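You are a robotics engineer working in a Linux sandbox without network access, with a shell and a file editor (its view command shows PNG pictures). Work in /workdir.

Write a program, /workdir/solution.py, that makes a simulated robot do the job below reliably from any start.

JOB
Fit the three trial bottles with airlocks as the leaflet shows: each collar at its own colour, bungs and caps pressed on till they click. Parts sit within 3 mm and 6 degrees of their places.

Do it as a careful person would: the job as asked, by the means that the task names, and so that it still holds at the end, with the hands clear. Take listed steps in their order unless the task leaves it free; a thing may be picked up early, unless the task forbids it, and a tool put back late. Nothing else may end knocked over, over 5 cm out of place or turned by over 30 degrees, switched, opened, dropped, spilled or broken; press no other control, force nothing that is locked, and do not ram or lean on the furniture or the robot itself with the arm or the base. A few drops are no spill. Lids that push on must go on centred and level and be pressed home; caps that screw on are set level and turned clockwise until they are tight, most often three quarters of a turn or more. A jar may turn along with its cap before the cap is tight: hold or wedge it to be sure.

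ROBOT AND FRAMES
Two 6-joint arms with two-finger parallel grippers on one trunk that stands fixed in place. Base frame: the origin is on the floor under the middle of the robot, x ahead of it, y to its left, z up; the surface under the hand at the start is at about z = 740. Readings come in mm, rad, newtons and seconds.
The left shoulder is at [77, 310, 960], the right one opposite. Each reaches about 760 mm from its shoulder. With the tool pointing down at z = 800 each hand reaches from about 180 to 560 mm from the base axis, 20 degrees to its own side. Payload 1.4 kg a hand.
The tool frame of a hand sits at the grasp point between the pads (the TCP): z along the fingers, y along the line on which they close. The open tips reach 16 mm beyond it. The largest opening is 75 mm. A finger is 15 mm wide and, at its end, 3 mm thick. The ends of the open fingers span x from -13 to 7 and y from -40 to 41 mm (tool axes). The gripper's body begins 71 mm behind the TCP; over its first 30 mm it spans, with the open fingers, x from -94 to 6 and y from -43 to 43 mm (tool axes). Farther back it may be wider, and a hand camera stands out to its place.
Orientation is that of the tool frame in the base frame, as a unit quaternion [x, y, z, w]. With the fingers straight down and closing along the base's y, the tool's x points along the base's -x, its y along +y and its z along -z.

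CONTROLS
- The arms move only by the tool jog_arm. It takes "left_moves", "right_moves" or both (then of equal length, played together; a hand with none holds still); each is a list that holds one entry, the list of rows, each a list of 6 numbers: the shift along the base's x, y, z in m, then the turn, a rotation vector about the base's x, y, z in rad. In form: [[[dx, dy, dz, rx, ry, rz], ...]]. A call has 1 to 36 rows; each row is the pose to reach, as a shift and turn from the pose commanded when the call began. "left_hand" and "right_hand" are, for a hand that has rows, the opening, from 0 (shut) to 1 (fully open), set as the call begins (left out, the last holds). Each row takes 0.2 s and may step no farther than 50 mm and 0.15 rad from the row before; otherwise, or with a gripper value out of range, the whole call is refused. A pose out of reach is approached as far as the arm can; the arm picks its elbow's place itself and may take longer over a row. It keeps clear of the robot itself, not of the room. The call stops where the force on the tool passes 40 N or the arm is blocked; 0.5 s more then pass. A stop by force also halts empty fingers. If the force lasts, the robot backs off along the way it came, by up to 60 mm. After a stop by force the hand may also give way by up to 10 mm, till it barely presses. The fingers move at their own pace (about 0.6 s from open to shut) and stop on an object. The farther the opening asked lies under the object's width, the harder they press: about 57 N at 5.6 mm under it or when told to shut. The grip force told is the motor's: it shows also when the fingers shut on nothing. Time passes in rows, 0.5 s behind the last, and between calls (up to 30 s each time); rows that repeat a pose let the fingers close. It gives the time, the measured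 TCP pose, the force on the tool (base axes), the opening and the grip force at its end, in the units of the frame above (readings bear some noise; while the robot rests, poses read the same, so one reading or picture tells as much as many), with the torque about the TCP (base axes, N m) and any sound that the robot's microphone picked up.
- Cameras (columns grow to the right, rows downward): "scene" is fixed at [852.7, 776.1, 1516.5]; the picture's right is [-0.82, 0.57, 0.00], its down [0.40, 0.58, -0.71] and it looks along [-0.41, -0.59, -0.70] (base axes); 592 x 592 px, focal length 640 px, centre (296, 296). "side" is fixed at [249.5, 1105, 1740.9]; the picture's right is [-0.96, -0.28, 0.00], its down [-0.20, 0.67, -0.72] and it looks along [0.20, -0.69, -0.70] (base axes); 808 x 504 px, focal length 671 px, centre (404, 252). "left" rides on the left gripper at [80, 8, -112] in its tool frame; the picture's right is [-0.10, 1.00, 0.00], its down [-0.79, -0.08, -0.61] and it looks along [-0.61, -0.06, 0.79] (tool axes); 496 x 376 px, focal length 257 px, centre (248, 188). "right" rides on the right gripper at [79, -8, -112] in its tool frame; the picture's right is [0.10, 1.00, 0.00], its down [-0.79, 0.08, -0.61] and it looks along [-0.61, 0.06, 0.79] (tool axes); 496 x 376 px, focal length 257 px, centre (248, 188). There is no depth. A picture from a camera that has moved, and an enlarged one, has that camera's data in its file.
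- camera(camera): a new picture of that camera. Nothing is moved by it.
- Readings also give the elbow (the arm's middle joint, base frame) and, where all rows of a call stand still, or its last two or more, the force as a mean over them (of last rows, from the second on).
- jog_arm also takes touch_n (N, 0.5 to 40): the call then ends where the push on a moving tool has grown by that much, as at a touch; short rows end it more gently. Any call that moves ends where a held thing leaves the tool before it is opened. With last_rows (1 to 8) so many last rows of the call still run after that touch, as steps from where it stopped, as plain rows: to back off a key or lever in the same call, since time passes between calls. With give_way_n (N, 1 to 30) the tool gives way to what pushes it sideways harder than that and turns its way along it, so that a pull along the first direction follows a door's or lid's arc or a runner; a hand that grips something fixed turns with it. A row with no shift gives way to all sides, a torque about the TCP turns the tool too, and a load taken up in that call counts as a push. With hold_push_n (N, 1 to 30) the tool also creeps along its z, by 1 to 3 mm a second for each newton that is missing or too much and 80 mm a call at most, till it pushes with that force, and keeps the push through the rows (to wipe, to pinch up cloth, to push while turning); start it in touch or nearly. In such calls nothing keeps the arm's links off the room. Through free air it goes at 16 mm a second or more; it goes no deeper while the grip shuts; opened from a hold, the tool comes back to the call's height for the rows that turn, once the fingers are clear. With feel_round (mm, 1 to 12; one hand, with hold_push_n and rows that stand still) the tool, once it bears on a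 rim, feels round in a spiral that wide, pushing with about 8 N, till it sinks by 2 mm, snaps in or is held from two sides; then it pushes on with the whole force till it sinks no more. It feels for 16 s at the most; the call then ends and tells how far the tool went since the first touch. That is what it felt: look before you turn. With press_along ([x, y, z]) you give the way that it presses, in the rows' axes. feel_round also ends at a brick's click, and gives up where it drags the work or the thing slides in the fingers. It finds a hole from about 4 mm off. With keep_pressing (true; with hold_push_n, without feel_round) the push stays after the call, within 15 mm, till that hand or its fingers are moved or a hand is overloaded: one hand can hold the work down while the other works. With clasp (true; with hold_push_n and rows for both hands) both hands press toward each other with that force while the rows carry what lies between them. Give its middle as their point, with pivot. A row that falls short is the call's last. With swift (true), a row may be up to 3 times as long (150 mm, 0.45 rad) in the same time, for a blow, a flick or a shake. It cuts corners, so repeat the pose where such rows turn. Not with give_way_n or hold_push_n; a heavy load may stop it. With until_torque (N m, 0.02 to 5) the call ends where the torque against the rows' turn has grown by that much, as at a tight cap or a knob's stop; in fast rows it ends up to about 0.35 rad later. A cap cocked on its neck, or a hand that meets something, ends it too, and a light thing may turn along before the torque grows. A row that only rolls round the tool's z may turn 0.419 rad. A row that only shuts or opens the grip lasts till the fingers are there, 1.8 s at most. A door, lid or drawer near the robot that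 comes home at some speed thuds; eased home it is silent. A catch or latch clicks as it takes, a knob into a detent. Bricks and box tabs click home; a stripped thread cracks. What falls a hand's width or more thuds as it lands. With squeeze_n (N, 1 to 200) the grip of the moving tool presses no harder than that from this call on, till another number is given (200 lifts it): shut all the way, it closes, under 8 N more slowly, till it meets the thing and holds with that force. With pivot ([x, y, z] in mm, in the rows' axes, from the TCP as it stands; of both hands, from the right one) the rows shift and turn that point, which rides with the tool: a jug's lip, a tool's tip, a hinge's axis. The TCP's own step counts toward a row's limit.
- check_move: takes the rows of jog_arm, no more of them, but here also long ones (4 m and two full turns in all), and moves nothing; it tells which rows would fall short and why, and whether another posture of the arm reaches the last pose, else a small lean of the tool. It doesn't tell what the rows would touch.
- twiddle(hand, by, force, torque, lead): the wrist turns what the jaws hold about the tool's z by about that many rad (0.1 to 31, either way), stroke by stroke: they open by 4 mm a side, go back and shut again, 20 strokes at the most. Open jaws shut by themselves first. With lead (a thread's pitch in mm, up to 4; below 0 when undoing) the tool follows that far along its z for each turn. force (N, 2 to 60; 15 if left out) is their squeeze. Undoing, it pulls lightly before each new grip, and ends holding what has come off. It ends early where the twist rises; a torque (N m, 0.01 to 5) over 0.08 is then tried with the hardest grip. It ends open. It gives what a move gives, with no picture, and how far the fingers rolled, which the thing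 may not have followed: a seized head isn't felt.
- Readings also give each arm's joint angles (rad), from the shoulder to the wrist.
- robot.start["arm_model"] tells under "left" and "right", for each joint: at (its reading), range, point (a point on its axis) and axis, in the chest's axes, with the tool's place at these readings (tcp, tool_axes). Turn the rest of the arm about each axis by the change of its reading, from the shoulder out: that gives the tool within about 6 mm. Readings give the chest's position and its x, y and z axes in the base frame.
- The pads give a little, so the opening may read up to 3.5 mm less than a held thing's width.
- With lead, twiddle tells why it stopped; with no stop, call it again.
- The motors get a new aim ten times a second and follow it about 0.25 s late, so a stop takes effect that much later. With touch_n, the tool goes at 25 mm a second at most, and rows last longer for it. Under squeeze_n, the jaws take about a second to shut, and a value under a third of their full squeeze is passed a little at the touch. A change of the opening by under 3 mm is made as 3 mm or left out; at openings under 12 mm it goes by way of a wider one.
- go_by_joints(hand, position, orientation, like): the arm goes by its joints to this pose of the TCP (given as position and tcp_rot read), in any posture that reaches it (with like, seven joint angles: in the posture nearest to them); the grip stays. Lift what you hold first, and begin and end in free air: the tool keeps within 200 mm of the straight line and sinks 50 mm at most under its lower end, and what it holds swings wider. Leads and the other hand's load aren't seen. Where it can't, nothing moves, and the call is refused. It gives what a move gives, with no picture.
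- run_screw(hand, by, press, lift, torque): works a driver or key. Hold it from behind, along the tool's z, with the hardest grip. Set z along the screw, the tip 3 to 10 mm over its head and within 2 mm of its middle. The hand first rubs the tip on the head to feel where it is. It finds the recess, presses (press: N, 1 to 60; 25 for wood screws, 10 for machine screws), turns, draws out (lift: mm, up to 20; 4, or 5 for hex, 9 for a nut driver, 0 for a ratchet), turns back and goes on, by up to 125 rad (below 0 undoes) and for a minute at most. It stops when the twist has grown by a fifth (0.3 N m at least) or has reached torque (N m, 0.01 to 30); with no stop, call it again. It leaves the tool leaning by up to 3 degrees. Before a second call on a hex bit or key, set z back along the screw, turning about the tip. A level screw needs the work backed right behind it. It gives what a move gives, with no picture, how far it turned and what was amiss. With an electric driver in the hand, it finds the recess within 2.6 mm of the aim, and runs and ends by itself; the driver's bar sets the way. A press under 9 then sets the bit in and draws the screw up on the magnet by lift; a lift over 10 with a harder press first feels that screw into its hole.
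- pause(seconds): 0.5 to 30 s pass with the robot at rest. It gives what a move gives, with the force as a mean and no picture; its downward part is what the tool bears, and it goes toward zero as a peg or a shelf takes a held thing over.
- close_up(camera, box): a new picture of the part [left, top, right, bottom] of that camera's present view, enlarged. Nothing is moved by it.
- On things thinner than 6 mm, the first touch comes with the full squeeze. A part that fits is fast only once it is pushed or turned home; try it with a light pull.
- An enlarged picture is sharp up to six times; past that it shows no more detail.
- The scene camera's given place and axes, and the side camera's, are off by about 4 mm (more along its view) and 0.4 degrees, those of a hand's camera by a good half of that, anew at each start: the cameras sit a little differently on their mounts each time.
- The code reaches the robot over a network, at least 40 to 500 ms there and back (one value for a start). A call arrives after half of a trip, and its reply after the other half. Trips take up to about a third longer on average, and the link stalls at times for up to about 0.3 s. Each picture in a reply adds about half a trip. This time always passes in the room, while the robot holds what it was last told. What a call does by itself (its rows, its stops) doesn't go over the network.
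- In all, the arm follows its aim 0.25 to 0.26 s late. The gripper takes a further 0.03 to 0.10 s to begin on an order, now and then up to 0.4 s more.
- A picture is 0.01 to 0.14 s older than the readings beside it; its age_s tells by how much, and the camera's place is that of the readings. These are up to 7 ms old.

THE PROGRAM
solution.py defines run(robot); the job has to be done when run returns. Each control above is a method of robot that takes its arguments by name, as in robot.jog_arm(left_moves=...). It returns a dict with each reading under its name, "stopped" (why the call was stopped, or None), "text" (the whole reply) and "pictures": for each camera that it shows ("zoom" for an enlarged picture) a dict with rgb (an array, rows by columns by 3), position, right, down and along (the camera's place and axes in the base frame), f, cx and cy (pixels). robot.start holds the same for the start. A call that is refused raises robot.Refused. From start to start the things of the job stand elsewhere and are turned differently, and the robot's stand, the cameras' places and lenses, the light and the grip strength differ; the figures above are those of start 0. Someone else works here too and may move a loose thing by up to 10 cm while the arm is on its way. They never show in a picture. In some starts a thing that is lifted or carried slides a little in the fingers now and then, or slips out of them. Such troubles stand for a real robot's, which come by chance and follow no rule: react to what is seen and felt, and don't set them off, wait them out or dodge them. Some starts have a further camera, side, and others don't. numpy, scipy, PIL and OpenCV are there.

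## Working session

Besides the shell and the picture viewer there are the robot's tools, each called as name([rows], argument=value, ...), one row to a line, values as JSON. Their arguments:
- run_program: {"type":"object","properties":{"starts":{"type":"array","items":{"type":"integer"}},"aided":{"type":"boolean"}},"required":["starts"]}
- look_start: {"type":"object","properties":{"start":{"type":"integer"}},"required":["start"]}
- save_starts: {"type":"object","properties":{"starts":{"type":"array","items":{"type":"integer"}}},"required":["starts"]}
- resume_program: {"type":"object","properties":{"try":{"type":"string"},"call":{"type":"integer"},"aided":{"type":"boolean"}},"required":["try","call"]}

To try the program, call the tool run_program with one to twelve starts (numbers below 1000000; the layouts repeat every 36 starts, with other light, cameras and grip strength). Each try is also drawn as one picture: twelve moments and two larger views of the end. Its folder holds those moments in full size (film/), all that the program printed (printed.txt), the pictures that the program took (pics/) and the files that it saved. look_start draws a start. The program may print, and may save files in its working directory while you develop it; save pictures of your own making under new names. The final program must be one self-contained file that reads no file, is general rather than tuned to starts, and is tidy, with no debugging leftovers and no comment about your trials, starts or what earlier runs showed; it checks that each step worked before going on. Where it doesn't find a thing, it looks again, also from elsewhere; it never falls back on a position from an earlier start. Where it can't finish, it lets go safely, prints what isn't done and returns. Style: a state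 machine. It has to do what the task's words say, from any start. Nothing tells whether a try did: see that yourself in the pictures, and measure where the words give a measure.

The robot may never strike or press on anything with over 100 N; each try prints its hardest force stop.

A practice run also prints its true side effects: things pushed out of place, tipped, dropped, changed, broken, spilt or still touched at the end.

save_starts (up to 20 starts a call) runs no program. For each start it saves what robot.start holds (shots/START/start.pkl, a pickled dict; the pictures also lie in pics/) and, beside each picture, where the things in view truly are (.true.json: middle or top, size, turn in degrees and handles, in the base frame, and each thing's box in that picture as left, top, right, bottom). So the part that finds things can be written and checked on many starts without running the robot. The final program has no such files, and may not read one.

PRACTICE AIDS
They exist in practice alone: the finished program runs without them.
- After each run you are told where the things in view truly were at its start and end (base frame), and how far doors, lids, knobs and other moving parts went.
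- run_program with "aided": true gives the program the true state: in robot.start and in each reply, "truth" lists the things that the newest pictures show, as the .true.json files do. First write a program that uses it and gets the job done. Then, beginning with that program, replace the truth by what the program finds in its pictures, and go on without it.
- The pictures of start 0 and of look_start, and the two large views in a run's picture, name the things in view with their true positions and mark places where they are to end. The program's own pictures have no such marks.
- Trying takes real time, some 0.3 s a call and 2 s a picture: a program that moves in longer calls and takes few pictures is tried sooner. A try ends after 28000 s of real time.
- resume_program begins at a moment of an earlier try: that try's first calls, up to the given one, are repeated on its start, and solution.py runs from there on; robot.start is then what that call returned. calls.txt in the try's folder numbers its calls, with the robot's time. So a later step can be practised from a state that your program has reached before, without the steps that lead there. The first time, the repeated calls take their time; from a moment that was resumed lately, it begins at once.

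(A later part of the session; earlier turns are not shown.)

```bash
cd /workdir; cat src/65_grasping* src/70_rig*
```

```text
SPINS = turn(UP, np.arange(24) * np.pi / 12)
GRIP_SLANTS = np.array([0, 12, 24, 36, 45, 54, 65, 78, 90, 105, 118, 130, 140, 148]) * DEG
FINGER_ROOM, RELEASE_ROOM, LIFT, HOVER, REGRIP_COST = 5.5, 4.0, 45.0, 16.0, 9.0
PRESS_OPENING = 18.0
SUPPORTS = ("table", "board")


@dataclass
class Grips:
    """Ways to hold a part: the tool's poses in its frame, the widths gripped, how far the tool
    has to back off to be well clear of it, and a cost for holding it poorly."""
    tools: np.ndarray
    widths: np.ndarray
    backs: np.ndarray
    costs: np.ndarray

    def __getitem__(self, index):
        return Grips(self.tools[index], self.widths[index], self.backs[index], self.costs[index])


def backing(shape, tool):
    return 50 - apply(inverse(tool), shape.corners)[:, 2].min()


@cache
def grips_for(kind):
    """Pinches across a part's axis at all slants to it, and for short parts from end to end."""
    part, found = PARTS[kind], []
    slants, middle = np.r_[GRIP_SLANTS, -GRIP_SLANTS[1:]], part.shape.height / 2
    for radius, low, high, heights, depths in part.bands:
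        axis = (np.arange(low, high, 0.5)[:, None] - middle) * UP
        fingers = FINGER_BALLS + [0, radius, 0, 0]
        balls = np.vstack([fingers, HAND_BALLS + [0, 0, 0, 8], CAMERA_BALL + [0, 0, 0, 8]])
        for slant, height, depth in itertools.product(slants, heights, depths):
            tool = shift((height - middle) * UP) @ turn(EY, np.pi + slant) @ shift(-depth * UP)
            x, _, z = apply(inverse(tool), axis).T
            contact = 0.5 * ((z < 15.7) & (z > -12) & (x < 5) & (x > 0.83 * z - 19)).sum()
            if contact >= 3.5 and (part.shape.distance(apply(tool, balls[:, :3])) - balls[:, 3]).min() > -0.6:
                cost = 7 * max(1 - contact / 10, 0) + 0.1 * max(depth - 9, 0) + abs(height - middle) / 30
                found.append((tool, 2 * radius, backing(part.shape, tool), cost))
    if 20 < part.shape.height < 66:
        for roll, depth in itertools.product((-0.5, 0.5), (6, 12)):
            tool = turn(EY, np.pi / 2) @ turn(UP, roll * np.pi) @ shift(-depth * UP)
            found.append((tool, part.shape.height, backing(part.shape, tool), 6))
    return Grips(*map(np.array, zip(*found)))


def held_grip(arm):
    """The one grip that an arm has on its part."""
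    tool = inverse(arm.held.pose)
    width = max(arm.held_width + 1, arm.width)
    return Grips(tool[None], np.array([width]), np.array([backing(arm.held.shape, tool)]), np.zeros(1))


def fingertip(tool):
    """The point between the finger tips that is lowest in a pose of the tool."""
    return np.array([np.clip(-60 * tool[2, 0], -7, 6.5), 0, 16])


def presses_for(shape):
    """Ways to set the finger tips on the middle of a part's top."""
    slants = np.arange(-54, 55, 6) * DEG
    tools = np.array([shift(shape.height / 2 * UP) @ tool @ shift(-fingertip(tool))
                      for tool in turn(EY, np.pi + slants)])
    wrist_levers = apply(tools, -TOOL - WRIST * UP)[:, 0]
    return Grips(tools, np.full(len(tools), PRESS_OPENING), np.full(len(tools), 40.0), abs(wrist_levers) / 15)


@dataclass
class Reach:
    """For each grip, the cost of the best tool pose at some site, and that pose."""
    costs: np.ndarray
    tools: np.ndarray


def reach(arm, site, grips, obstacles, room, lift, bases=(), near=None, reserve=0.2):
    """How well an arm can hold a part at a site, back off from it, and lift it from there.

    The fingers stand `room` off the part. They may come close to the supports and the bases.
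    `near` is a posture to keep to, and `reserve` the room that the joints should have left.
    """
    tools = site @ SPINS @ grips.tools[:, None]
    tilts = np.arccos(np.clip(-tools[..., 2, 2], -1, 1))
    costs = np.full(tilts.shape, np.inf)
    rows, columns = np.nonzero(tilts < 100 * DEG)
    rows, columns = (index[arm.solve(tools[rows, columns])[1] > 0.02] for index in (rows, columns))
    poses, backs = tools[rows, columns], grips.backs[rows, None] * UP
    joints, limits = arm.solve(np.array([poses, poses @ shift(-0.3 * backs), poses @ shift(-backs),
                                         shift(lift * UP) @ poses]))
    usable = limits.min(0) > 0.1 * reserve
    rows, columns, joints, limits = rows[usable], columns[usable], joints[:, usable], limits.min(0)[usable]
    if len(rows):
        centres, radii = arm.balls(joints, grips.widths[rows] + 2 * room)
        centres, radii = centres[:, :, :-len(UPPER_ARM_BALLS)], radii[:-len(UPPER_ARM_BALLS)]
        radii = radii + np.clip(0.35 * (radii - 2), 0, 7)
        close = [thing for thing in obstacles if thing.kind in SUPPORTS or thing in bases]
        loose = [thing for thing in obstacles if thing.kind in PARTS and thing not in close]
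        fixed = [thing for thing in obstacles if thing not in close + loose]
        ground = clearance(centres[0], radii, close, 3.0)
        loose, fixed = (clearance(centres, radii, things, 9.0).min(0) for things in (loose, fixed))
        cost = (2 * (tilts[rows, columns] / (45 * DEG)) ** 2 + 25 * reserve * np.maximum(1 - limits / reserve, 0) ** 2
                + 0.5 * (3 - ground) + 10 * (1 - loose / 9) ** 2 + 12 * (1 - fixed / 9) ** 2
                + abs(joints[0, :, 5]) * 0.3 + (0 if near is None else travel(near, joints[2]) / 60))
        costs[rows, columns] = np.where((ground > 0.7) & (fixed > 0.5) & (loose > -8), cost, np.inf)
    best = np.arange(len(costs)), costs.argmin(1)
    return Reach(costs[best], tools[best])


def reach_seat(arm, bench, job, grips, spare=2.0):
    """How well an arm can fit a part with each grip, and watch it go in.

    `spare` is the room wanted between the finger tips and the rim that the part goes into.
    """
    part, base = PARTS[job[0]], bench.base(*job)
    site = bench.seat(*job) @ shift(part.drop * UP)
    beneath = [thing for (_, colour), thing in bench.fitted.items() if colour == job[1]]
    obstacles = [thing for thing in bench.obstacles() if not (part.drop and thing is base)]
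    found = reach(arm, site, grips, obstacles, RELEASE_ROOM, part.depth - part.drop + HOVER + 15, beneath + [base],
                  reserve=0.4)
    slants = np.arccos(np.clip(-grips.tools[:, 2, 2], -1, 1))
    hidden = unit(apply(grips.tools, arm.mount[:3, 3]))[:, 2] > np.cos(21 * DEG)
    found.costs += 4 * hidden + 0.7 * (slants / (45 * DEG)) ** 2
    found.costs[abs(grips.tools[:, 2, 1]) > 0.5] = np.inf
    if job[0] in ("body", "bell"):
        tips = apply(grips.tools, [(-7, 0, 16), (6.5, 0, 16), (-22, 0, -2), (6.5, 0, -12)])[..., 2].min(1)
        found.costs[tips + part.shape.height / 2 < part.depth - part.drop + spare] = np.inf
    return found


def rest_sites(bench, thing, tilts):
    """Poses in which a part could be put down to be gripped anew, with a cost for each."""
    others = [other for other in bench.things() if other is not thing and other.kind != "board"]
    for spot, tilt in itertools.product(bench.free_spots(thing), tilts):
        for heading in np.arange(8 if tilt % 180 else 1) * np.pi / 4:
            there = resting(thing.kind, spot, heading, tilt * DEG)
            gap = clearance(there.corners, 0, others, 20.0)
            if gap > 9:
                yield there.pose, (20 - gap) / 4 + 3 * (tilt > 0) + 10 * (tilt > 0 and thing.kind == "cap")


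@dataclass
class Route:
    """The first leg of a part's way: who takes it how, and to which seat or else which rest."""
    cost: float
    thing: Thing
    arm: Arm
    width: float
    back: float
    tool: np.ndarray
    job: tuple = None
    rest: np.ndarray = None


class Router:
    """Finds the cheapest way to a seat for parts of one kind, by way of rests if that pays.

    Grips like those of the `failed` routes cost more.
    """

    def __init__(self, arms, bench, kind, failed):
        self.arms, self.bench, self.grips = arms, bench, grips_for(kind)
        self.dislikes = np.tile(self.grips.costs, (len(arms), 1))
        for route in failed:
            unlike = norm(self.grips.tools[:, 2, :3] - route.thing.axis @ route.tool[:3, :3]) / (20 * DEG)
            self.dislikes[arms.index(route.arm)] += 7 * np.exp(-unlike ** 2)
        self.jobs = [job for job in bench.due() if job[0] == kind]
        self.seats = np.array([[reach_seat(arm, bench, job, self.grips).costs for arm in arms]
                               for job in self.jobs])
        self.rests = None

    def survey_rests(self, thing):
        """The rests, and the cost of going on by each of them for each arm and grip."""
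        obstacles = [other for other in self.bench.obstacles() if other is not thing]
        sites = list(rest_sites(self.bench, thing, PARTS[thing.kind].rests))
        there = np.array([[reach(arm, site, self.grips, obstacles, FINGER_ROOM, LIFT).costs for arm in self.arms]
                          for site, _ in sites]).reshape(-1, *self.seats.shape[1:])
        onward, extras = self.seats.min(0), REGRIP_COST + np.array([cost for _, cost in sites])
        for _ in range(2):
            remaining = (there + self.dislikes + onward).min((1, 2), initial=np.inf)
            by_rest = 0.5 * there + (extras + remaining)[:, None, None]
            onward = np.minimum(onward, by_rest.min(0, initial=np.inf))
        self.rests = [site for site, _ in sites], by_rest

    def route(self, thing, keep=None):
        """The cheapest Route for a loose part; `keep` is an arm that already looks at it."""
        obstacles = [other for other in self.bench.obstacles() if other is not thing]
        tilt = angle_between(thing.axis, UP)
        site = leaning(thing.place, np.arctan2(thing.axis[1], thing.axis[0]), tilt)
        if tilt < 4 * DEG:
            site = site @ turn(UP, -np.arctan2(thing.axis[1], thing.axis[0]))
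        picks = [reach(arm, site, self.grips, obstacles, FINGER_ROOM, LIFT, near=arm.joints if arm is keep else None)
                 for arm in self.arms]
        costs = np.array([pick.costs + 5 * (keep not in (None, arm)) for pick, arm in zip(picks, self.arms)])
        costs = costs + self.dislikes
        totals = costs + self.seats
        if totals.min() > costs.min() + REGRIP_COST + self.seats.min() + 4:
            if self.rests is None:
                self.survey_rests(thing)
            totals = np.concatenate([totals, costs + self.rests[1]])
        goal, hand, grip = np.unravel_index(totals.argmin(), totals.shape)
        raised = apply(shift(14 * UP) @ thing.pose, thing.shape.surface(8))
        covered = clearance(raised, 0, [other for other in self.bench.loose if other is not thing]) < -3
        route = Route(totals.min() + 30 * covered + 40 * (thing.score < PARTS[thing.kind].sure), thing, self.arms[hand], self.grips.widths[grip],
                      self.grips.backs[grip], picks[hand].tools[grip])
        if goal < len(self.jobs):
            route.job = self.jobs[goal]
        else:
            route.rest = self.rests[0][goal - len(self.jobs)]
        return route
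# ---------------------------------------------------------------------------------------------
# The two arms and the scene camera, working together
# ---------------------------------------------------------------------------------------------

class Rig:
    """Moves the arms about among the things on the bench, and takes pictures of them."""

    def __init__(self, robot, bench):
        self.bench = bench
        self.arms = [Arm(robot, "left"), Arm(robot, "right")]
        self.scene, self.watcher = Camera(robot, "scene"), None

    def other(self, arm):
        return self.arms[arm is self.arms[0]]

    def space(self, arm):
        return Space(arm, self.bench.obstacles() + [self.other(arm).bulk()])

    def move(self, arm, joints):
        """Take an arm to these joint angles by a free way."""
        for _ in range(2):
            space = self.space(arm)
            way = space.path(arm.joints, joints, 20) or space.path(arm.joints, joints, 9)
            if way is None:
                raise Hitch(f"the {arm.name} arm has no free way")
            if arm.go(way):
                return
        raise Hitch(f"the {arm.name} arm was stopped on its way")

    def bring(self, arm, pose):
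        """Take an arm's tool to a pose by a free way, with the other arm parked."""
        self.park(self.other(arm))
        self.move(arm, arm.solve(pose)[0])

    def withdraw(self, arm):
        """Draw a hand away from whatever it is near, by the straight way that gains most room."""
        space, pose = self.space(arm), arm.pose()
        if space.gaps(arm.joints[None])[0] < 15 or arm.adrift:
            back = -pose[:3, 2]
            ways = np.array([shift(np.outer((10, 25, 40), way)) @ pose for way in (back, UP, unit(back + UP))])
            joints, room = arm.solve(ways)
            merits = [space.gaps(way).sum() for way in joints] - 1000 * (room.min(1) < 0)
            arm.glide(ways[merits.argmax(), -1], 8)

    def lower(self, arm):
        """Lower a hand till it, or what it holds, is about to touch something."""
        poses = shift(-np.arange(0, 450, 3)[:, None] * UP) @ arm.pose()
        free = np.cumprod(self.space(arm).gaps(arm.solve(poses)[0]) > 1)
        arm.glide(poses[max(free.sum() - 1, 0)], 8)

    def park(self, arm):
        home = np.array([arm.side * 1.0, -0.2, 1.75, 1.2, 0, 0])
        self.watcher = None
        if travel(arm.joints, home) > 30:
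            self.move(arm, home)

    def screens(self, camera):
        """The parts of the robot that may stand before a camera."""
        return (self.bench.trunk + [arm.bulk() for arm in self.arms if arm is not camera]
                + [finger for arm in self.arms for finger in arm.fingers()])

    def shoot(self, camera, points=None, border=0.0):
        """A view of these points (or the whole picture); None if they are out of its sight."""
        window = None if points is None else camera.window(points, border)
        if window is None and points is not None:
            return None
        view = camera.take(window)
        view.doubt, view.screens = 4.0 if camera is self.scene else 4.5, self.screens(camera)
        return view

    def views(self, arm, points, border):
        """A hand's view of these points, which sets the frame, and those of other cameras that see them."""
        own = self.shoot(arm, points, border)
        if own is None:
            raise Hitch(f"the work is out of the {arm.name} hand's sight")
        own.doubt = 0.05
        cameras = [camera for camera in (self.watcher,) if camera not in (None, arm)]
        if self.scene.present().shows(points, self.screens(self.scene)).mean() > (0.6 if cameras else 0.2):
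            cameras.append(self.scene)
        others = [self.shoot(camera, points, border + 6) for camera in cameras]
        return [own] + [view for view in others if view is not None]

    def watch(self, arm, points):
        """Bring the other hand to where it sees these points across this hand's line of sight."""
        watcher, sight = self.other(arm), unit(points.mean(0) - arm.present().eye)
        backed = arm.bulk(arm.solve(arm.pose() @ shift(-50 * UP))[0])
        space = Space(watcher, self.bench.obstacles() + [arm.bulk(), backed])
        joints, shown, _ = space.viewpoints(points, (190, 240, 300, 380), np.array([35, 50, 62, 74, 84]) * DEG, 42)
        rays = points.mean(0) - (watcher.pose(joints) @ watcher.mount)[:, :3, 3]
        lever = np.cross(unit(rays), sight)[:, 2] if abs(sight[2]) < 0.8 else norm(np.cross(unit(rays), sight))
        merits = 2 * shown + 1.5 * abs(lever) - norm(rays) / 600 - travel(watcher.joints, joints) / 4000
        merits += space.gaps(joints, 45.0) / 60
        for best in np.argsort(-merits)[:3]:
            way = self.space(watcher).path(watcher.joints, joints[best], 25)
            if shown[best] > 0.5 and way is not None and watcher.go(way):
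                self.watcher = watcher
                return

    def sight_stand(self, camera, lean):
        """Fit the stand in a new picture, sought afresh if the camera may lean; or (None, None)."""
        stand = self.bench.stand
        view = self.shoot(camera, stand.corners, 15 + 450 * lean)
        if view is None:
            return None, None
        view.doubt = 0.01
        return view, find_stand(view, None if lean else stand, lean)

    def pin_stand(self):
        """Find the stand, in the scene picture or else from a hand, and pin the world to it."""
        tries = [(self.scene, None)] + [(arm, x) for x in (380, 520) for arm in self.arms]
        for camera, x in tries:
            if x is not None:
                self.face(camera, grid((x - 100, x + 100), (50, 300), [TABLE_TOP]))
            view = self.shoot(camera)
            seen = find_stand(view, None, 0 if x is None else 6 * DEG)
            if seen is not None:
                self.bench.stand = on_table(seen.thing, view)
                return
            if x is not None:
                self.park(camera)
        raise Hitch("the stand was not found")

    def calibrate_scene(self):
        view, seen = self.sight_stand(self.scene, 0.0)
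        if seen is not None:
            self.scene.learn(view, seen, self.bench.stand)

    def calibrate(self, arm):
        """Learn an arm's errors by looking at the stand from postures far apart."""
        joints, shown, _ = self.space(arm).viewpoints(
            self.bench.stand.corners * [1, 1, 0] + (TABLE_TOP + 32) * UP,
            (250, 330, 410, 500), np.array([10, 25, 40, 52, 62]) * DEG)
        usable, merit = shown >= min(0.5, shown.max()), 8 * shown - travel(arm.joints, joints) / 300
        nearest = np.full(len(joints), np.inf)
        for _ in range(11):
            chosen = joints[merit.argmax()]
            nearest = np.minimum(nearest, norm((joints - chosen) * [1, 1, 1, 1, 1.3, 0.6]))
            merit = nearest * (usable + 0.01)
            try:
                self.move(arm, chosen)
            except Hitch:
                continue
            if arm.mount is arm.told_mount and not arm.check_mount():
                continue
            known = len(arm.sightings)
            view, seen = self.sight_stand(arm, (6 if known == 0 else 3 if known < 3 else 0) * DEG)
            if seen is not None:
                arm.learn(view, seen, self.bench.stand)
            if len(arm.sightings) >= 7:
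                break
        if len(arm.sightings) < 3:
            raise Hitch(f"the {arm.name} hand could not see the stand")

    def face(self, arm, points, distances=(340, 400, 460, 540), anew=False):
        """Bring a hand's camera to where it shows these points best: from above, or anew from any side."""
        joints, shown, slant = self.space(arm).viewpoints(points, distances, np.array([5, 15, 25, 35, 45]) * DEG)
        if not len(joints):
            raise Hitch(f"the {arm.name} hand has no place to look from")
        sides = unit((arm.pose(joints) @ arm.mount)[:, :3, 3] - points.mean(0))
        liked = 0.6 * anew * turn(UP, RANDOM.uniform(0, 2 * np.pi))[:3, 0]
        self.move(arm, joints[np.argmax(shown - 0.35 * slant + sides @ liked - travel(arm.joints, joints) / 8000)])

    def sweep(self, arm, anew):
        """Pictures of an arm's side of the table, strip by strip."""
        middle, views = (470 if arm.side > 0 else -110) - anew * arm.side * RANDOM.uniform(0, 110), []
        for x in (290, 470, 650):
            tiles = [grid((x - 90, x + 90), (y - 95, y + 95), [TABLE_TOP + 45])
                     for y in middle + np.array([-190, 0, 190])]
            try:
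                self.face(arm, np.vstack(tiles), anew=anew)
            except Hitch:
                continue
            views += [self.shoot(arm, tile, 20) for tile in tiles] + [self.shoot(arm)]
        self.park(arm)
        return [view for view in views if view is not None]

    def overview(self):
        """Pictures of the table from the scene camera."""
        views = [self.shoot(self.scene, grid((x - 140, x + 140), (y - 180, y + 180), [TABLE_TOP + 20]))
                 for x in (330, 600) for y in (-160, 190, 540)] + [self.shoot(self.scene)]
        return [view for view in views if view is not None]
```

```bash
cd /workdir; cat src/75_looking* src/80_job*
```

```text
# ---------------------------------------------------------------------------------------------
# Close looks at the work in hand
# ---------------------------------------------------------------------------------------------

OFFSETS = np.linspace(-9, 9, 21)


def pinched(part):
    """A part in the tool's frame, centred and set straight as flat fingers do it."""
    across = part.axis[1]
    lean = np.cross(part.axis, np.sign(across) * EY if abs(across) > 0.8 else unit(part.axis * [1, 0, 1]))
    return part.at(nudge(part.pose, np.r_[-part.place[1] * EY, lean]))


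def as_seen(arm):
    """The held part where it is now, flattened as much as the fingers' opening shows."""
    load = arm.load()
    if load.kind == "bung" and abs(arm.held.axis[1]) < 0.5:
        load.shape = Squashed(BUNG, arm.held.pose[1, :3], np.clip((arm.width + 0.7) / (2 * BUNG.radius), 0.5, 1))
    return load


def in_fingers(arm, shifts, turn_about_y):
    """A prior on a held part: it may slide between the fingers and turn about their line."""
    return leeway((shifts, 0.4, shifts), np.array([0.7 * DEG, turn_about_y, 0.7 * DEG]), arm.pose())


def regard(arm, view, others=(), margin=0.0):
    """Find how the held part sits in the fingers. It counts as having slid if that fits better by a margin."""
    arm.held = pinched(arm.held)
    load, tool = as_seen(arm), arm.pose()
    pivot, towards = tool @ shift(10 * UP), unit(view.eye - load.place)
    guesses = [load.at(shift(nearer * towards) @ pivot @ turn(EY, angle) @ inverse(pivot) @ load.pose)
               for angle in np.array([0, -7, 7, -15, 15, -26, 26]) * DEG for nearer in (0, -4, 4)]
    coarse = view.around(load.place, load.shape.bound + 25, 45 / load.shape.bound)
    guesses = sorted((coarse.slide(guess, 9, others) for guess in guesses), key=lambda guess: -guess.score)[:3]
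    guesses = [load] + [load.at(tool @ pinched(guess.at(inverse(tool) @ guess.pose)).pose) for guess in guesses]
    seen = max((fit(guess, in_fingers(arm, 3, 6 * DEG), [view], (2, 1.5, 1, 1, 0.7, 0.5), others)
                for guess in guesses), key=merit)
    kept = fit(load, in_fingers(arm, 0.7, 1.5 * DEG), [view], (1, 0.7, 0.5), others)
    if merit(seen) > merit(kept) + margin:
        arm.held = arm.held.at(inverse(tool) @ seen.thing.pose)


def sight_loose(rig, arm, thing, lenience):
    """A loose part as it truly lies. A small difference is put down to the arm's error."""
    others = solid(other for other in rig.bench.things() if other is not thing)
    seen = look_closely(thing, rig.views(arm, thing.corners, 22), others)
    if merit(seen) * lenience < PARTS[thing.kind].there:
        raise Lost(thing, "is not where it was")
    found = grounded(seen.thing, others)
    moved = (found.place - thing.place) * [1, 1, 0]
    if norm(moved) < 10:
        found = found.at(shift(-moved) @ found.pose)
    arm.trim = arm.trim + found.place - seen.thing.place
    return Thing(found.kind, found.shape, found.pose)


def footing(bench, job):
    """A job's base in one with all that stays put round it, and the things that may hide them."""
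    base = bench.base(*job)
    firm = [thing for (kind, colour), thing in bench.fitted.items()
            if colour == job[1] and kind not in (job[0], "bell")] or [base]
    others = [thing for thing in (bench.stand, *bench.fitted.values())
              if thing not in firm and thing is not bench.fitted.get(job)]
    return as_one(firm, base), others


def as_one(things, lead):
    """Things joined into one, with the kind and pose of the leading one."""
    return Thing(lead.kind, Stack([thing.at(inverse(lead.pose) @ thing.pose) for thing in things]), lead.pose)


def shifted(way, *things):
    return [thing.at(shift(way) @ thing.pose) for thing in things]


def fit_on_base(starts, prior, views):
    """The best Fits of a part and its base together, from starts of (part, base, *others)."""
    return max((fit_together([part, base], [prior, leeway(2.5, 0.7 * DEG)], views, (2, 1.5, 1, 0.7, 0.5), others)
                for part, base, *others in starts), key=lambda fits: fits[0].match + fits[1].match)


def views_of_seat(rig, arm, job, part):
    """Views of a part, its seat and the bottle's shoulder."""
    return rig.views(arm, np.vstack([part.corners, part.at(rig.bench.seat(*job)).corners,
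                                     circle_points(rig.bench.seat("bottle", job[1])[:3, 3] + 10 * UP, 26, 9)[0]]), 9)


def sight_base(rig, arm, job):
    """Fit the held part and its base together, and trim the arm by it; returns the seat's pose."""
    base, others = footing(rig.bench, job)
    views = views_of_seat(rig, arm, job, arm.load())
    regard(arm, views[0], others + [base], 0.07)
    load = as_seen(arm)
    way = best_offset(load, base, grid(OFFSETS, OFFSETS, OFFSETS), 3 if arm.trim.any() else 5, views, others)
    sight = unit(load.place - views[0].eye)
    nearer = 0.5 * (way @ sight) * sight
    starts = [shifted(-nearer, load) + shifted(way - nearer, base, *others)] + [[load, base, *others]] * bool(norm(way) > 1)
    load, base = fit_on_base(starts, in_fingers(arm, 1.5, 3 * DEG), views)
    arm.held = arm.held.at(inverse(arm.pose()) @ load.thing.pose)
    if base.match < 0.2 and base.seen > 500:
        raise Hitch(f"the {base.thing.kind} for the {job[0]} is not where it was")
    seat = rig.bench.seat_on(base.thing.pose, job)
    error = rig.bench.seat(*job)[:3, 3] - seat[:3, 3]
    arm.trim = arm.trim + error
    return shift(error) @ seat


def sight_seated(rig, arm, job):
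    """Fit a part that has been let go together with its base; returns its Fit and the seat's pose."""
    (base, others), part = footing(rig.bench, job), rig.bench.fitted[job]
    views = views_of_seat(rig, arm, job, part)
    views[0].doubt, ways = 4.0, grid(OFFSETS[4:-4], OFFSETS[4:-4], np.arange(-2, PARTS[job[0]].depth + 3))
    way, starts = best_offset(base, part, ways, 7, views, others), []
    coarse = views[0].around(part.place - 20 * UP, 90, 1.6)
    for guess in [part] + shifted(way, part) * bool(norm(way) > 1):
        starts.append(shifted(coarse.slide(as_one([guess, base], guess), 9, others).place - guess.place,
                              guess, base, *others))
    views[0].doubt = 0.05
    part, base = fit_on_base(starts, leeway(3, 4 * DEG), views)
    return part, rig.bench.seat_on(base.thing.pose, job)
# ---------------------------------------------------------------------------------------------
# The job, as a state machine
# ---------------------------------------------------------------------------------------------

MOST_STEPS, MOST_HITCHES, MOST_RESTS = 1200, 9, 4
PRESS_FORCES = (12, 20, 28, 36, 45, 55)


class Job:
    """Each state is a method that does one step, checks it, and returns the next state.

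    A step that fails raises a Hitch, which leads to `recover`. Hitches and rests are counted
    from the last part that was fitted.
    """

    def __init__(self, robot):
        self.bench = Bench()
        self.rig = Rig(robot, self.bench)
        self.troubles = (Hitch, robot.Refused, ValueError, cv2.error)
        self.router = self.route = self.arm = self.job = self.rest = self.seat = self.lost = None
        self.calibrated, self.mending, self.failed = False, False, []
        self.hitches = self.rests = self.tries = self.above = 0

    def run(self):
        state = self.calibrate
        for _ in range(MOST_STEPS):
            state = self.step(state)
            if state is None:
                return
        self.finish()

    def step(self, state):
        try:
            return state()
        except self.troubles as trouble:
            print(f"Trying again: {trouble}.")
            if isinstance(trouble, Lost):
                self.lost = trouble.part
            elif self.route is not None and not self.mending:
                self.failed.append(self.route)
            self.hitches, self.mending = self.hitches + 1, True
            return self.recover if self.hitches < MOST_HITCHES + 3 else self.finish

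    def calibrate(self):
        rig = self.rig
        for arm in rig.arms:
            rig.park(arm)
        rig.pin_stand()
        rig.calibrate_scene()
        for arm in rig.arms:
            rig.calibrate(arm)
            rig.park(arm)
        offset = shift(np.mean([arm.errors[6:9] for arm in rig.arms], axis=0))
        self.bench.trunk = [thing.at(offset @ thing.pose) for thing in TRUNK]
        self.calibrated = True
        return self.survey

    def survey(self):
        """Look over the whole table; after the first time, from other places."""
        rig, bench = self.rig, self.bench
        anew = bench.furniture is not UNSURVEYED
        for arm in rig.arms:
            rig.park(arm)
        views = rig.overview() + rig.sweep(rig.arms[0], anew) + rig.sweep(rig.arms[1], anew)
        if anew:
            bench.follow_stand(views)
        else:
            bench.furniture = find_furniture(views, bench.stand)
        hints, bench.loose = bench.loose, []
        bench.take_in(find_parts([kind for kind, _ in bench.unfitted()], views, bench.things(), bench.bounds(), hints))
        return self.choose

    def choose(self):
        """Decide which part is moved next, by which arm, and where to."""
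        for arm in self.rig.arms:
            arm.trim = np.zeros(3)
        self.route, self.mending = None, False
        kinds = dict.fromkeys(kind for kind, _ in self.bench.due())
        if not kinds:
            return self.finish
        routers = {kind: Router(self.rig.arms, self.bench, kind, self.failed) for kind in kinds}
        routes = [routers[thing.kind].route(thing) for thing in self.bench.loose if thing.kind in kinds]
        route = min(routes, key=lambda route: route.cost, default=None)
        if route is None or not np.isfinite(route.cost):
            raise Hitch(f"no {' or '.join(kinds)} is in reach")
        self.route, self.router = route, routers[route.thing.kind]
        return self.approach

    def approach(self):
        """Bring the hand before the part, and look again till the grip is settled."""
        rig, loose = self.rig, self.bench.loose
        for look in range(5):
            route = self.route
            arm = self.arm = route.arm
            arm.grip(route.width + 2 * FINGER_ROOM)
            rig.bring(arm, route.tool @ shift(-route.back * UP))
            thing = loose[loose.index(route.thing)] = sight_loose(rig, arm, route.thing, 1 + 0.08 * self.hitches)
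            better = self.router.route(thing, keep=arm)
            if not np.isfinite(better.cost):
                raise Hitch(f"the {thing.kind} can't be gripped")
            self.route, ready = better, arm.solve(better.tool @ shift(-better.back * UP))[0]
            if better.arm is arm and better.width == route.width and travel(arm.joints, ready) < 25 + 10 * look:
                return self.pick
        raise Lost(thing, "would not stay in place")

    def pick(self):
        arm, route, thing = self.arm, self.route, self.route.thing
        before = route.tool @ shift((34 - route.back) * UP)
        if not (arm.settle(before, 1.5) and arm.glide(route.tool, 7, touching=True)):
            raise Hitch(f"the hand was stopped before the {thing.kind}")
        if arm.short_of(route.tool) @ route.tool[:3, 2] > 4:
            raise Hitch(f"the fingers did not get round the {thing.kind}")
        arm.grip(0, PARTS[thing.kind].squeeze)
        if not -6 < arm.width - route.width < 3:
            arm.grip(route.width + 2 * FINGER_ROOM)
            self.failed.append(route)
            raise Lost(thing, "is not in the grip")
        arm.held, arm.held_width = pinched(thing.at(inverse(arm.pose()) @ thing.pose)), arm.width
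        self.bench.loose.remove(thing)
        self.job, self.rest, self.tries, arm.snaps = route.job, route.rest, 0, 0
        if not arm.glide(shift(LIFT * UP) @ arm.pose()):
            raise Hitch(f"the {thing.kind} could not be lifted")
        return self.carry

    def carry(self):
        """See how the part sits in the fingers, and take it to above its seat or rest."""
        arm, rig = self.arm, self.rig
        arm.trim = np.zeros(3)
        view = rig.shoot(arm, arm.load().corners, 10) or rig.shoot(arm)
        view.doubt = 0.05
        regard(arm, view)
        grip, part = held_grip(arm), PARTS[arm.held.kind]
        if self.job is None:
            found, height = reach(arm, self.rest, grip, self.bench.obstacles(), RELEASE_ROOM, LIFT), LIFT - 14
        else:
            found, height = reach_seat(arm, self.bench, self.job, grip, -2), part.depth - part.drop + HOVER
        if not np.isfinite(found.costs[0]):
            raise Hitch(f"the {arm.held.kind} sits badly in the grip")
        rig.bring(arm, shift((height + 14) * UP) @ found.tools[0])
        arm.descend(shift(height * UP) @ found.tools[0])
        if self.job is None:
            self.rest = found.tools[0] @ arm.held.pose
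            return self.put_down
        return self.watch if part.fine else self.align

    def watch(self):
        """Bring the free hand's camera to bear on the gap between the part and its base."""
        load = self.arm.load()
        foot = apply(load.pose, -load.shape.height / 2 * UP)
        self.rig.watch(self.arm, np.vstack([circle_points(foot - down * UP, 19, 12)[0] for down in (0, 16, 45)]))
        return self.align

    def gauge(self):
        """Look how far the held part's foot is beside and above its seat, and how much it leans."""
        self.seat = sight_base(self.rig, self.arm, self.job)
        part, foot = inverse(self.seat) @ self.arm.load().pose, -self.arm.held.shape.height / 2 * UP
        off = apply(part, foot) - foot
        return norm(off[:2]), off[2], angle_between(part[:3, 2], UP)

    def goal(self, height):
        """The tool's pose that holds the part straight over its seat, as last seen."""
        seat, load = self.seat @ shift(height * UP), self.arm.load()
        seated = nudge(load.pose, np.r_[seat[:3, 3] - load.place, np.cross(load.axis, seat[:3, 2])])
        return seated @ inverse(self.arm.held.pose)

    def align(self):
        """Bring the part to just over its seat, by sight."""
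        arm, part = self.arm, PARTS[self.arm.held.kind]
        for look in range(9):
            beside, self.above, lean = self.gauge()
            lenience = 1 + 0.12 * look
            if beside < part.aim * lenience and lean < 2.2 * DEG * lenience and 1 < self.above - part.depth < 18:
                return self.insert
            gain = 0.75 if look and beside < 3 else 1
            arm.descend(nudge(arm.pose(), gain * twist_between(arm.pose(), self.goal(part.depth + 7))))
        raise Hitch(f"the {self.arm.held.kind} could not be aimed at its seat")

    def insert(self):
        """Lower the part into its seat, stage by stage; if it is held up, lift it and aim again."""
        arm, part = self.arm, PARTS[self.arm.held.kind]
        for _ in range(4):
            end = max(part.drop + 1.5 * part.clicks, min(self.above, part.depth + 2) - 11)
            way = self.above - end
            arm.creep(-way * self.seat[:3, 2])
            beside, self.above, lean = self.gauge()
            if beside > 3.5 or lean > 9 * DEG:
                break
            if self.above < part.drop + part.near:
                return self.release
            if self.above - end > 4.5:
                break
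        self.tries += 1
        arm.creep((part.depth + 14 - self.above) * UP, 7)
        if self.tries > 3:
            raise Hitch(f"the {arm.held.kind} would not go in")
        arm.descend(self.goal(part.depth + 9))
        return self.align if self.rig.watcher else self.watch

    def let_go(self):
        """Open the fingers a little, and back off from the part."""
        arm, grip = self.arm, held_grip(self.arm)
        arm.grip(max(grip.widths[0], self.route.width) + 2 * RELEASE_ROOM)
        arm.glide(arm.pose() @ shift(-grip.backs[0] * UP))

    def release(self):
        self.bench.mark_fitted(*self.job)
        self.tries = 0
        self.let_go()
        return self.press if PARTS[self.job[0]].clicks and not self.arm.snaps else self.check

    def seated(self, beside, above, lean):
        """The let-go part as the hand sees it, and its offset from its seat, if that is within these bounds.

        If the other hand's camera agrees that it is not, the part counts as loose again.
        """
        bench, job = self.bench, self.job
        for look in range(2):
            if look:
                self.rig.watch(self.arm, bench.fitted[job].corners)
            seen, seat = sight_seated(self.rig, self.arm, job)
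            off, there = inverse(seat) @ seen.thing.pose, merit(seen) > PARTS[job[0]].there
            if there and norm(off[:2, 3]) < beside and abs(off[2, 3]) < above and off[2, 2] > np.cos(lean):
                return seen.thing, off[:3, 3]
        part = bench.fitted.pop(job).at(bench.seat(*job) @ off)
        if not there:
            raise Lost(part, "is not in its seat")
        bench.loose.append(part)
        raise Hitch(f"the {part.kind} sits askew")

    def press(self):
        """Press a bung or cap home with the finger tips, straight down, till it clicks."""
        bench, part, options = self.bench, self.bench.fitted[self.job], []
        presses = presses_for(part.shape)
        for arm in self.rig.arms:
            found = reach(arm, part.pose, presses, [thing for thing in bench.obstacles() if thing is not part], 0, 20,
                          near=arm.joints if arm is self.arm else None)
            costs = found.costs + presses.costs + (3 - 6 * self.tries) * (arm is not self.arm)
            options.append((costs.min(), arm, inverse(part.pose) @ found.tools[costs.argmin()]))
        cost, arm, touch = min(options, key=lambda option: option[0])
        self.tries += 1
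        if not np.isfinite(cost):
            raise Hitch(f"the {part.kind} can't be pressed")
        self.arm = arm
        self.rig.bring(arm, shift(32 * UP) @ part.pose @ touch)
        arm.grip(PRESS_OPENING)
        seen, _ = self.seated(3.5, 7, 8 * DEG)
        tool = shift(seen.place - part.place) @ part.pose @ touch
        arm.settle(shift(8 * UP) @ tool, 1.5)
        arm.glide(shift(-UP) @ tool, 4, touching=True)
        arm.snaps = 0
        for aim in [arm.leaning_aim(fingertip(tool), -force * UP) for force in PRESS_FORCES]:
            if not arm.jog(arm.timed([arm.aim, aim], 8) + [aim]) or arm.snaps:
                break
        arm.glide(shift(32 * UP) @ tool, 8)
        if not arm.snaps:
            raise Hitch(f"the {part.kind} did not click")
        return self.check

    def check(self):
        """Go on if the part has clicked home, or else is seen to sit as it should."""
        if not PARTS[self.job[0]].clicks:
            _, off = self.seated(3, 3, 6 * DEG)
            if self.job[0].endswith("collar"):
                self.bench.fitted[self.job].pose = self.bench.seat(*self.job) @ shift(off * [1, 1, 0])
        self.job, self.failed, self.hitches, self.rests = None, [], 0, 0
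        return self.choose

    def put_down(self):
        arm, tool = self.arm, self.rest @ inverse(self.arm.held.pose)
        arm.glide(shift(8 * UP) @ tool, 8)
        arm.glide(shift(-2 * UP) @ tool, 3, touching=True)
        self.bench.loose.append(arm.held.at(self.rest))
        self.let_go()
        self.rests += 1
        if self.rests > MOST_RESTS:
            self.rests = 0
            raise Hitch("regripping gets no further")
        return self.recover if self.mending else self.choose

    def recover(self):
        """Get clear after a hitch, and look for what may have moved."""
        if self.arm is not None and self.arm.held is not None:
            return self.set_aside
        for arm in self.rig.arms:
            self.rig.withdraw(arm)
        if self.job in self.bench.fitted and PARTS[self.job[0]].clicks and self.tries < 3:
            return self.press
        if self.job in self.bench.fitted:
            self.bench.unsure.append(self.job)
        self.job = None
        if self.hitches >= MOST_HITCHES:
            return self.finish
        if not self.calibrated:
            return self.calibrate
        if self.lost is not None:
            return self.search
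        return self.survey if self.hitches > 1 or self.route is None else self.choose

    def set_aside(self):
        """Choose a place to put the held part down at."""
        arm, bench, part = self.arm, self.bench, PARTS[self.arm.held.kind]
        self.rig.withdraw(arm)
        sites = list(rest_sites(bench, arm.held, part.rests + part.tilts * (self.hitches > 1)))
        sites += [(self.route.thing.pose, 5.0)] * int(self.route.thing.place[2] < TABLE_TOP + 70)
        costs = [reach(arm, site, held_grip(arm), bench.obstacles(), RELEASE_ROOM, LIFT).costs[0] + cost
                 for site, cost in sites]
        self.job, self.rest = None, sites[np.argmin(costs)][0]
        return self.carry

    def search(self):
        """Look for the lost part round where it was last."""
        rig, bench, thing, self.lost = self.rig, self.bench, self.lost, None
        x, y, _ = thing.place
        area = grid((x - 125, x + 125), (y - 125, y + 125), [TABLE_TOP + 25])
        rig.face(self.arm, area, (300, 360, 420, 500), anew=self.hitches > 1)
        bench.loose = [other for other in bench.loose if other is not thing]
        views = [rig.shoot(self.arm, (area + corner) / 2, 25) for corner in area] + [rig.shoot(self.arm)]
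        rig.park(self.arm)
        views = [view for view in views + [rig.shoot(rig.scene, area, 20)] if view is not None]
        found = find_parts([thing.kind], views, bench.things(), (area[0, :2] - 25, area[-1, :2] + 25), [thing])
        bench.take_in(found)
        sure = found and found[0].score > PARTS[thing.kind].sure
        return self.choose if sure and self.hitches % 3 else self.survey

    def finish(self):
        """Put down what is still held, clear the hands, and tell what is not done."""
        for arm in self.rig.arms:
            try:
                if arm.held is not None:
                    self.rig.lower(arm)
                    self.let_go()
                self.rig.withdraw(arm)
                self.rig.park(arm)
            except self.troubles as trouble:
                print(f"The {arm.name} arm could not be parked: {trouble}.")
        for kind, colour in self.bench.unfitted():
            print(f"Not done: the {kind} at the {colour} label.")
        for kind, colour in self.bench.unsure:
            print(f"Not known to be home: the {kind} at the {colour} label.")


def run(robot):
    Job(robot).run()
```

```bash
cd /workdir; cat dev/drive.py; cat dev/s.py; cat dev/t_route.py; cat dev/ed.py; cat dev/m.py; cat dev/z.py
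```

```text
"""Development driver: logs, overlays and checkpoints round the Job."""
import lib,pickle,time,os,sys,json,traceback
from lib import *
np.set_printoptions(precision=1,suppress=True,linewidth=200)
U=np.array([1,1,1,57.3,57.3,57.3])
class Proxy:
    def __init__(s,robot): s.r=robot;s.start=robot.start;s.Refused=robot.Refused;s.n=0;s.last=None
    def __getattr__(s,k):
        if k.startswith('__'): raise AttributeError(k)
        def call(**kw): s.n+=1;s.last=getattr(s.r,k)(**kw);return s.last
        return call
def remake(picture,pose,doubt,screens,slack=None):
    v=View(picture,pose);v._slack=slack;v.doubt=doubt;v.screens=screens;return v
class Pk(pickle.Pickler):
    def reducer_override(s,o):
        if isinstance(o,View): return remake,(dict(rgb=o.rgb,f=o.focal,cx=o.centre[0],cy=o.centre[1]),o.pose,o.doubt,o.screens,getattr(o,'_slack',None))
        return NotImplemented
    def persistent_id(s,o):
        if isinstance(o,Proxy): return 'robot'
        if isinstance(o,type) and o.__name__=='Refused': return 'refused'
        if o is UNSURVEYED: return 'UNSURVEYED'
        if isinstance(o,(Lathe,Block)): return next((k for k,v in vars(lib).items() if v is o),None)
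def unpickle(f,robot=None):
    class Up(pickle.Unpickler):
        def persistent_load(s,k): return robot if k=='robot' else getattr(robot,'Refused',KeyError) if k=='refused' else getattr(lib,k)
    return Up(open(f,'rb')).load()
def slacked(v,u):
    if not isinstance(getattr(v,'_slack',None),tuple): return u
    m,sl=v._slack;o=u-v.project(m);return u+sl[:2]*v.scale(m)+sl[2]*o+sl[3]*o[::-1]*[-1,1]
def overlay(name,things,views,others=()):
    ims=[]
    for v in views:
        im=v.rgb.copy()
        for i,t in enumerate(things):
            for u in v.outline(t,t.shape.step*1.3,list(others)+[x for x in things if x is not t])[1]:
                u=slacked(v,u);cv2.circle(im,(int(u[0]),int(u[1])),1,[(0,255,0),(255,0,255),(0,255,255)][i%3],-1)
        ims.append(cv2.resize(im,None,fx=376/im.shape[0],fy=376/im.shape[0],interpolation=cv2.INTER_AREA))
    if ims: cv2.imwrite(name,np.hstack(ims)[...,::-1])
_ee=lib.edge_equations
def _ee2(thing,view,middle,slack,reach,others): view._slack=(middle,slack);return _ee(thing,view,middle,slack,reach,others)
lib.edge_equations=_ee2
def run(robot):
    out=open('out.txt','w');R=Proxy(robot);os.makedirs('ov',exist_ok=True);os.makedirs('ck',exist_ok=True)
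    def P(*a): print(*a,file=out,flush=True)
    lib.print=lambda *a:(P('##',*a),print(*a))
    cfg=json.load(open('/workdir/tmp/cfg.json')) if os.path.exists('/workdir/tmp/cfg.json') else {}
    if robot.start['clock']>1:
        job,name,R.n=unpickle(cfg['resume'],R);state=getattr(job,name);exec(cfg.get('patch',''))
    else: job=Job(R);state=job.calibrate
    cur=[''];JL=[]
    jog=Arm.jog
    def jog2(a,path,**kw):
        q0,a0=a.joints,a.aim
        try: return jog(a,path,**kw)
        finally:
            JL.append((R.n,cur[0],sys._getframe(1).f_code.co_name,a.name,q0,a0,np.array(path),a.joints))
            t=a.reply['text'];extra=[l for l in t.split('\n') if not l.startswith(('left_','right_','clock','chest','left joints','right joints','stops so far'))]
            if extra or cur[0] in cfg.get('verbose',[]):
                P('    jog',R.n,a.name[0],a.pose()[:3,3],'lag',twist_between(a.pose(),a.pose(path[-1]))[:3],'F',np.array(a.reply[a.name+'_force']),'w',a.width,a.reply[a.name+'_grip_force'],*extra)
    Arm.jog=jog2
    rg=lib.regard
    def rg2(a,view,others=(),margin=0):
        h=a.held;rg(a,view,others,margin)
        if cur[0]=='carry' or norm(twist_between(h.pose,a.held.pose)*U)>3: P('    regard',R.n,h.kind,'d',twist_between(h.pose,a.held.pose)*U)
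        if cur[0]=='carry': overlay('ov/%04d_regard.jpg'%R.n,[lib.as_seen(a)],[view])
    lib.regard=rg2
    def true_near(kind,p):
        T=[t for t in (R.last or {}).get('truth',[]) or [] if t['name'].endswith(kind)]
        if T:
            t=min(T,key=lambda t:norm(t['centre']-p))
            if norm(t['centre']-p)<35: return t
    def log_fit(things,F,views,others):
        nm='%04d_%s_%s'%(R.n,cur[0],F[0].thing.kind.split()[-1]);overlay('ov/%s.jpg'%nm,[f.thing for f in F],views,others)
        T=[true_near(f.thing.kind,f.thing.place) for f in F]
        Pk(open('ov/%s.pkl'%nm,'wb')).dump((things,F,views,others));pickle.dump(T,open('ov/%s.tru'%nm,'wb'))
        if len(F)==1: more=['d',twist_between(things[0].pose,F[0].thing.pose)*U]
        else:
            seat=job.bench.seat_on(F[1].thing.pose,job.job);rel=F[0].thing.place-seat[:3,3]
            more=['rel',rel,'%.1fdeg'%(angle_between(F[0].thing.axis,F[1].thing.axis)/DEG),'base',F[1].thing.place-job.bench.base(*job.job).place]
            if all(T): more+=['ERR',(F[0].thing.place-F[1].thing.place)-(np.array(T[0]['centre'])-T[1]['centre']),'tilt',T[0].get('tilt')]
        P('    fit',R.n,'v%d'%len(views),*['%s m%.2f/%d'%(f.thing.kind,merit(f),f.seen) for f in F],*more)
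    fb=lib.fit_on_base
    def fb2(starts,prior,views):
        F=fb(starts,prior,views);log_fit(starts[0][:2],F,views,starts[0][2:]);return F
    lib.fit_on_base=fb2
    lc=lib.look_closely
    def lc2(thing,views,others):
        f=lc(thing,views,others);log_fit([thing],[f],views,others);return f
    lib.look_closely=lc2
    st0=Job.step
    def step2(j,state):
        def guarded():
            try: return state()
            except (ValueError,cv2.error): P(traceback.format_exc());print(traceback.format_exc());raise
        return st0(j,guarded)
    Job.step=step2
    fp=lib.find_parts
    def fp2(w,V,known,b,hints=()):
        if len(V)>15 and not os.path.exists('data.pkl'):
            pickle.dump(([('scene' if v.size[0]==592 else 'hand',v.picture,v.pose,v.screens[4:]) for v in V],job.bench.stand.pose,{a.name:(a.errors,a.sightings,a.mount) for a in job.rig.arms},job.rig.scene.errors),open('data.pkl','wb'))
        r=fp(w,V,known,b,hints);P('    found',len(V),'; '.join('%s %s t%d %.2f'%(t.kind,t.place.round().astype(int),angle_between(t.axis,UP)/DEG,t.score) for t in r));return r
    lib.find_parts=fp2
    t0=time.time()
    while state is not None:
        cur[0]=state.__name__;n0=R.n
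        if cur[0] in('choose','align','insert','recover','carry','press','check','survey'): Pk(open('ck/%04d_%s.pkl'%(R.n,cur[0]),'wb')).dump((job,cur[0],R.n))
        P('%s call %d t=%.0f real=%.0f cpu=%.0f'%(cur[0],R.n,max(a.reply['clock'] for a in job.rig.arms),time.time()-t0,time.process_time()))
        state=job.step(state);r=job.route
        if cur[0] in('choose','approach') and r is not None and state is not None and state.__name__!='recover':
            P('    route %s %s t%d %s cost %.1f slant %d tilt %d back %d trim %s ->'%(r.thing.kind,r.thing.place,angle_between(r.thing.axis,UP)/DEG,r.arm.name,r.cost,angle_between(-r.tool[:3,2],r.thing.axis)/DEG,angle_between(-r.tool[:3,2],UP)/DEG,r.back,r.arm.trim),r.job or r.rest[:3,2:].T.ravel())
        if cfg.get('until') and len(job.bench.fitted)>=cfg['until'] and state is not None and state.__name__=='choose': state=job.finish
    pickle.dump(JL,open('jogs.pkl','wb'))
    P('END fitted',len(job.bench.fitted),'hitches',job.hitches,'real=%.0f cpu=%.0f'%(time.time()-t0,time.process_time()))
def zoom(things,v,others=(),half=42,k=5.,at=None,dots=True):
    at=things[0].place if at is None else at
    s=v.scale(at);c=slacked(v,v.project(at));up=unit(v.project(at+UP)-v.project(at));A=np.array([[-up[1],up[0]],-up])
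    g=np.stack(np.meshgrid(*[np.arange(-half,half,1/k)]*2),-1);im=sample(v.rgb,c+s*g@A).copy()
    for i,t in enumerate(things if dots else []):
        for u in v.outline(t,1.5,list(others)+[x for x in things if x is not t])[1]:
            u=slacked(v,u);p=((u-c)/s@A.T+half)*k
            cv2.circle(im,(int(p[0]),int(p[1])),1,[(0,255,0),(255,0,255),(0,255,255)][i%3],-1)
    return im[...,::-1]
"""Short summary of runs: s.py NNN"""
import sys,glob,re
for d in sorted(glob.glob('/workdir/runs/%s*'%sys.argv[1])):
    try: L=open(d+'/out.txt').read().split('\n')
    except OSError: continue
    print('==',d.split('/')[-1]);line=[];looks=0;last=None;st=None
    for l in L:
        m=re.match(r'(\w+) call (\d+)',l)
        if m:
            st=m[1];call=m[2]
            if st=='pick': line.append('%s%s:%s'%(last[0],call,last[1]));looks=0
            if st in('release',): line[-1]+='/%d'%looks
            if st in('survey','search','put_down','set_aside'): line.append('<%s>'%st)
        m=re.match(r'\s+route (?:\w+ )?(\w+) \[.*\] t(\d+) (\w)\w+ cost (\S+) slant (\d+)',l)
        if m: last=(m[1][:3],'%s%s%s'%(m[3],m[5],'t'+m[2] if int(m[2])>8 else ''))
        if l.startswith('    fit') and st in('align','insert'): looks+=1
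        if l.startswith('##'): line.append('\n   !!%s %s %s\n'%(call,st,l[3:].replace('Trying again: ','')))
        if l.startswith('END'): line.append('\n'+l)
    print(' '.join(line))
from t_parts import *
def setup(n):
    V,S,A=loadrun(n)
    class Rb: start=load(n)
    B=Bench();R=Rig(Rb,B);B.stand=S;B.furniture=furniture(n,V,S);B.loose=pickle.load(open(f'/workdir/tmp/parts{n}.pkl','rb'))
    for t in B.loose: t.shape=PARTS[t.kind].shape
    for a in R.arms: a.errors,_,a.mount=A[a.name]
    return B,R
if __name__=='__main__':
  for n in map(int,sys.argv[1:]):
    B,R=setup(n);o=[];t0=time.process_time()
    for it in range(40):
        due=B.due()
        if not due: break
        rs=[]
        for k in dict.fromkeys(j[0] for j in due):
            ro=Router(R.arms,B,k,[]);rs+=[ro.route(t) for t in B.loose if t.kind==k]
        r=min(rs,key=lambda r:r.cost);t=r.thing;g=inverse(t.pose)@r.tool
        o.append('%s%d %s %.0f s%.0f t%.0f>%s'%(t.kind[:4],angle_between(t.axis,UP)/DEG,r.arm.name[0],r.cost,angle_between(-g[:3,2],UP)/DEG,angle_between(-r.tool[:3,2],UP)/DEG,r.job[1][0] if r.job else 'REST%d'%round(angle_between(r.rest[:3,2],UP)/DEG)))
        B.loose.remove(t)
        if not np.isfinite(r.cost): o[-1]+=' INF%s'%t.place.round();B.mark_fitted(*[j for j in due if j[0]==t.kind][0])
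        elif r.job: B.mark_fitted(*r.job)
        else: B.loose.append(t.at(r.rest))
    print(n,'%.0fs'%(time.process_time()-t0),' | '.join(o),flush=True)
def sub(f,a,b):
    f='/workdir/src/'+f if '/' not in f else f
    s=open(f).read();assert s.count(a)==1,(f,a,s.count(a));open(f,'w').write(s.replace(a,b))
def between(f,a,b,new):
    f='/workdir/src/'+f if '/' not in f else f
    s=open(f).read();i=s.index(a);j=len(s) if b is None else s.index(b,i+1);open(f,'w').write(s[:i]+new+s[j:])
import sys,glob,cv2,numpy as np
d=sorted(glob.glob('/workdir/runs/%s*'%sys.argv[1]))[0];ims=[]
for n in sys.argv[2:]:
    f=[x for x in sorted(glob.glob(d+'/ov/*.jpg')) if int(x.split('/')[-1][:4])>=int(n)][0];im=cv2.imread(f);cv2.putText(im,f.split('/')[-1][:-4],(4,16),0,.5,(0,0,255),1);ims.append(im)
w=max(i.shape[1] for i in ims);ims=[np.pad(i,((0,0),(0,w-i.shape[1]),(0,0))) for i in ims]
if len(ims)>3 and w<1000:
    ims+=[ims[0]*0]*(len(ims)%2);ims=[np.hstack(ims[i:i+2]) for i in range(0,len(ims),2)]
cv2.imwrite('/workdir/tmp/m.jpg',np.vstack(ims))
from drive import *
import glob
d=sorted(glob.glob('/workdir/runs/%s*'%sys.argv[1]))[0];cols=[];half=float(os.environ.get('H',36));up=float(os.environ.get('UP',-12));nv=int(os.environ.get('V',2))
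k=min(7,1400/(2*half*(len(sys.argv)-2)),380/(2*half))
for n in sys.argv[2:]:
    f=sorted(glob.glob(d+'/ov/%04d_*.pkl'%int(n)))[-1];th,F,V,O=unpickle(f);T=[x.thing for x in F]
    ims=[zoom(T,v,O,half,k,T[0].place+up*UP,not os.environ.get('RAW')).copy() for v in V[:nv]];ims+=[ims[0]*0]*(nv-len(ims))
    cv2.putText(ims[0],n,(4,16),0,.5,(0,0,255),1);cols.append(np.vstack(ims))
cv2.imwrite('/workdir/tmp/m.jpg',np.hstack(cols))
```

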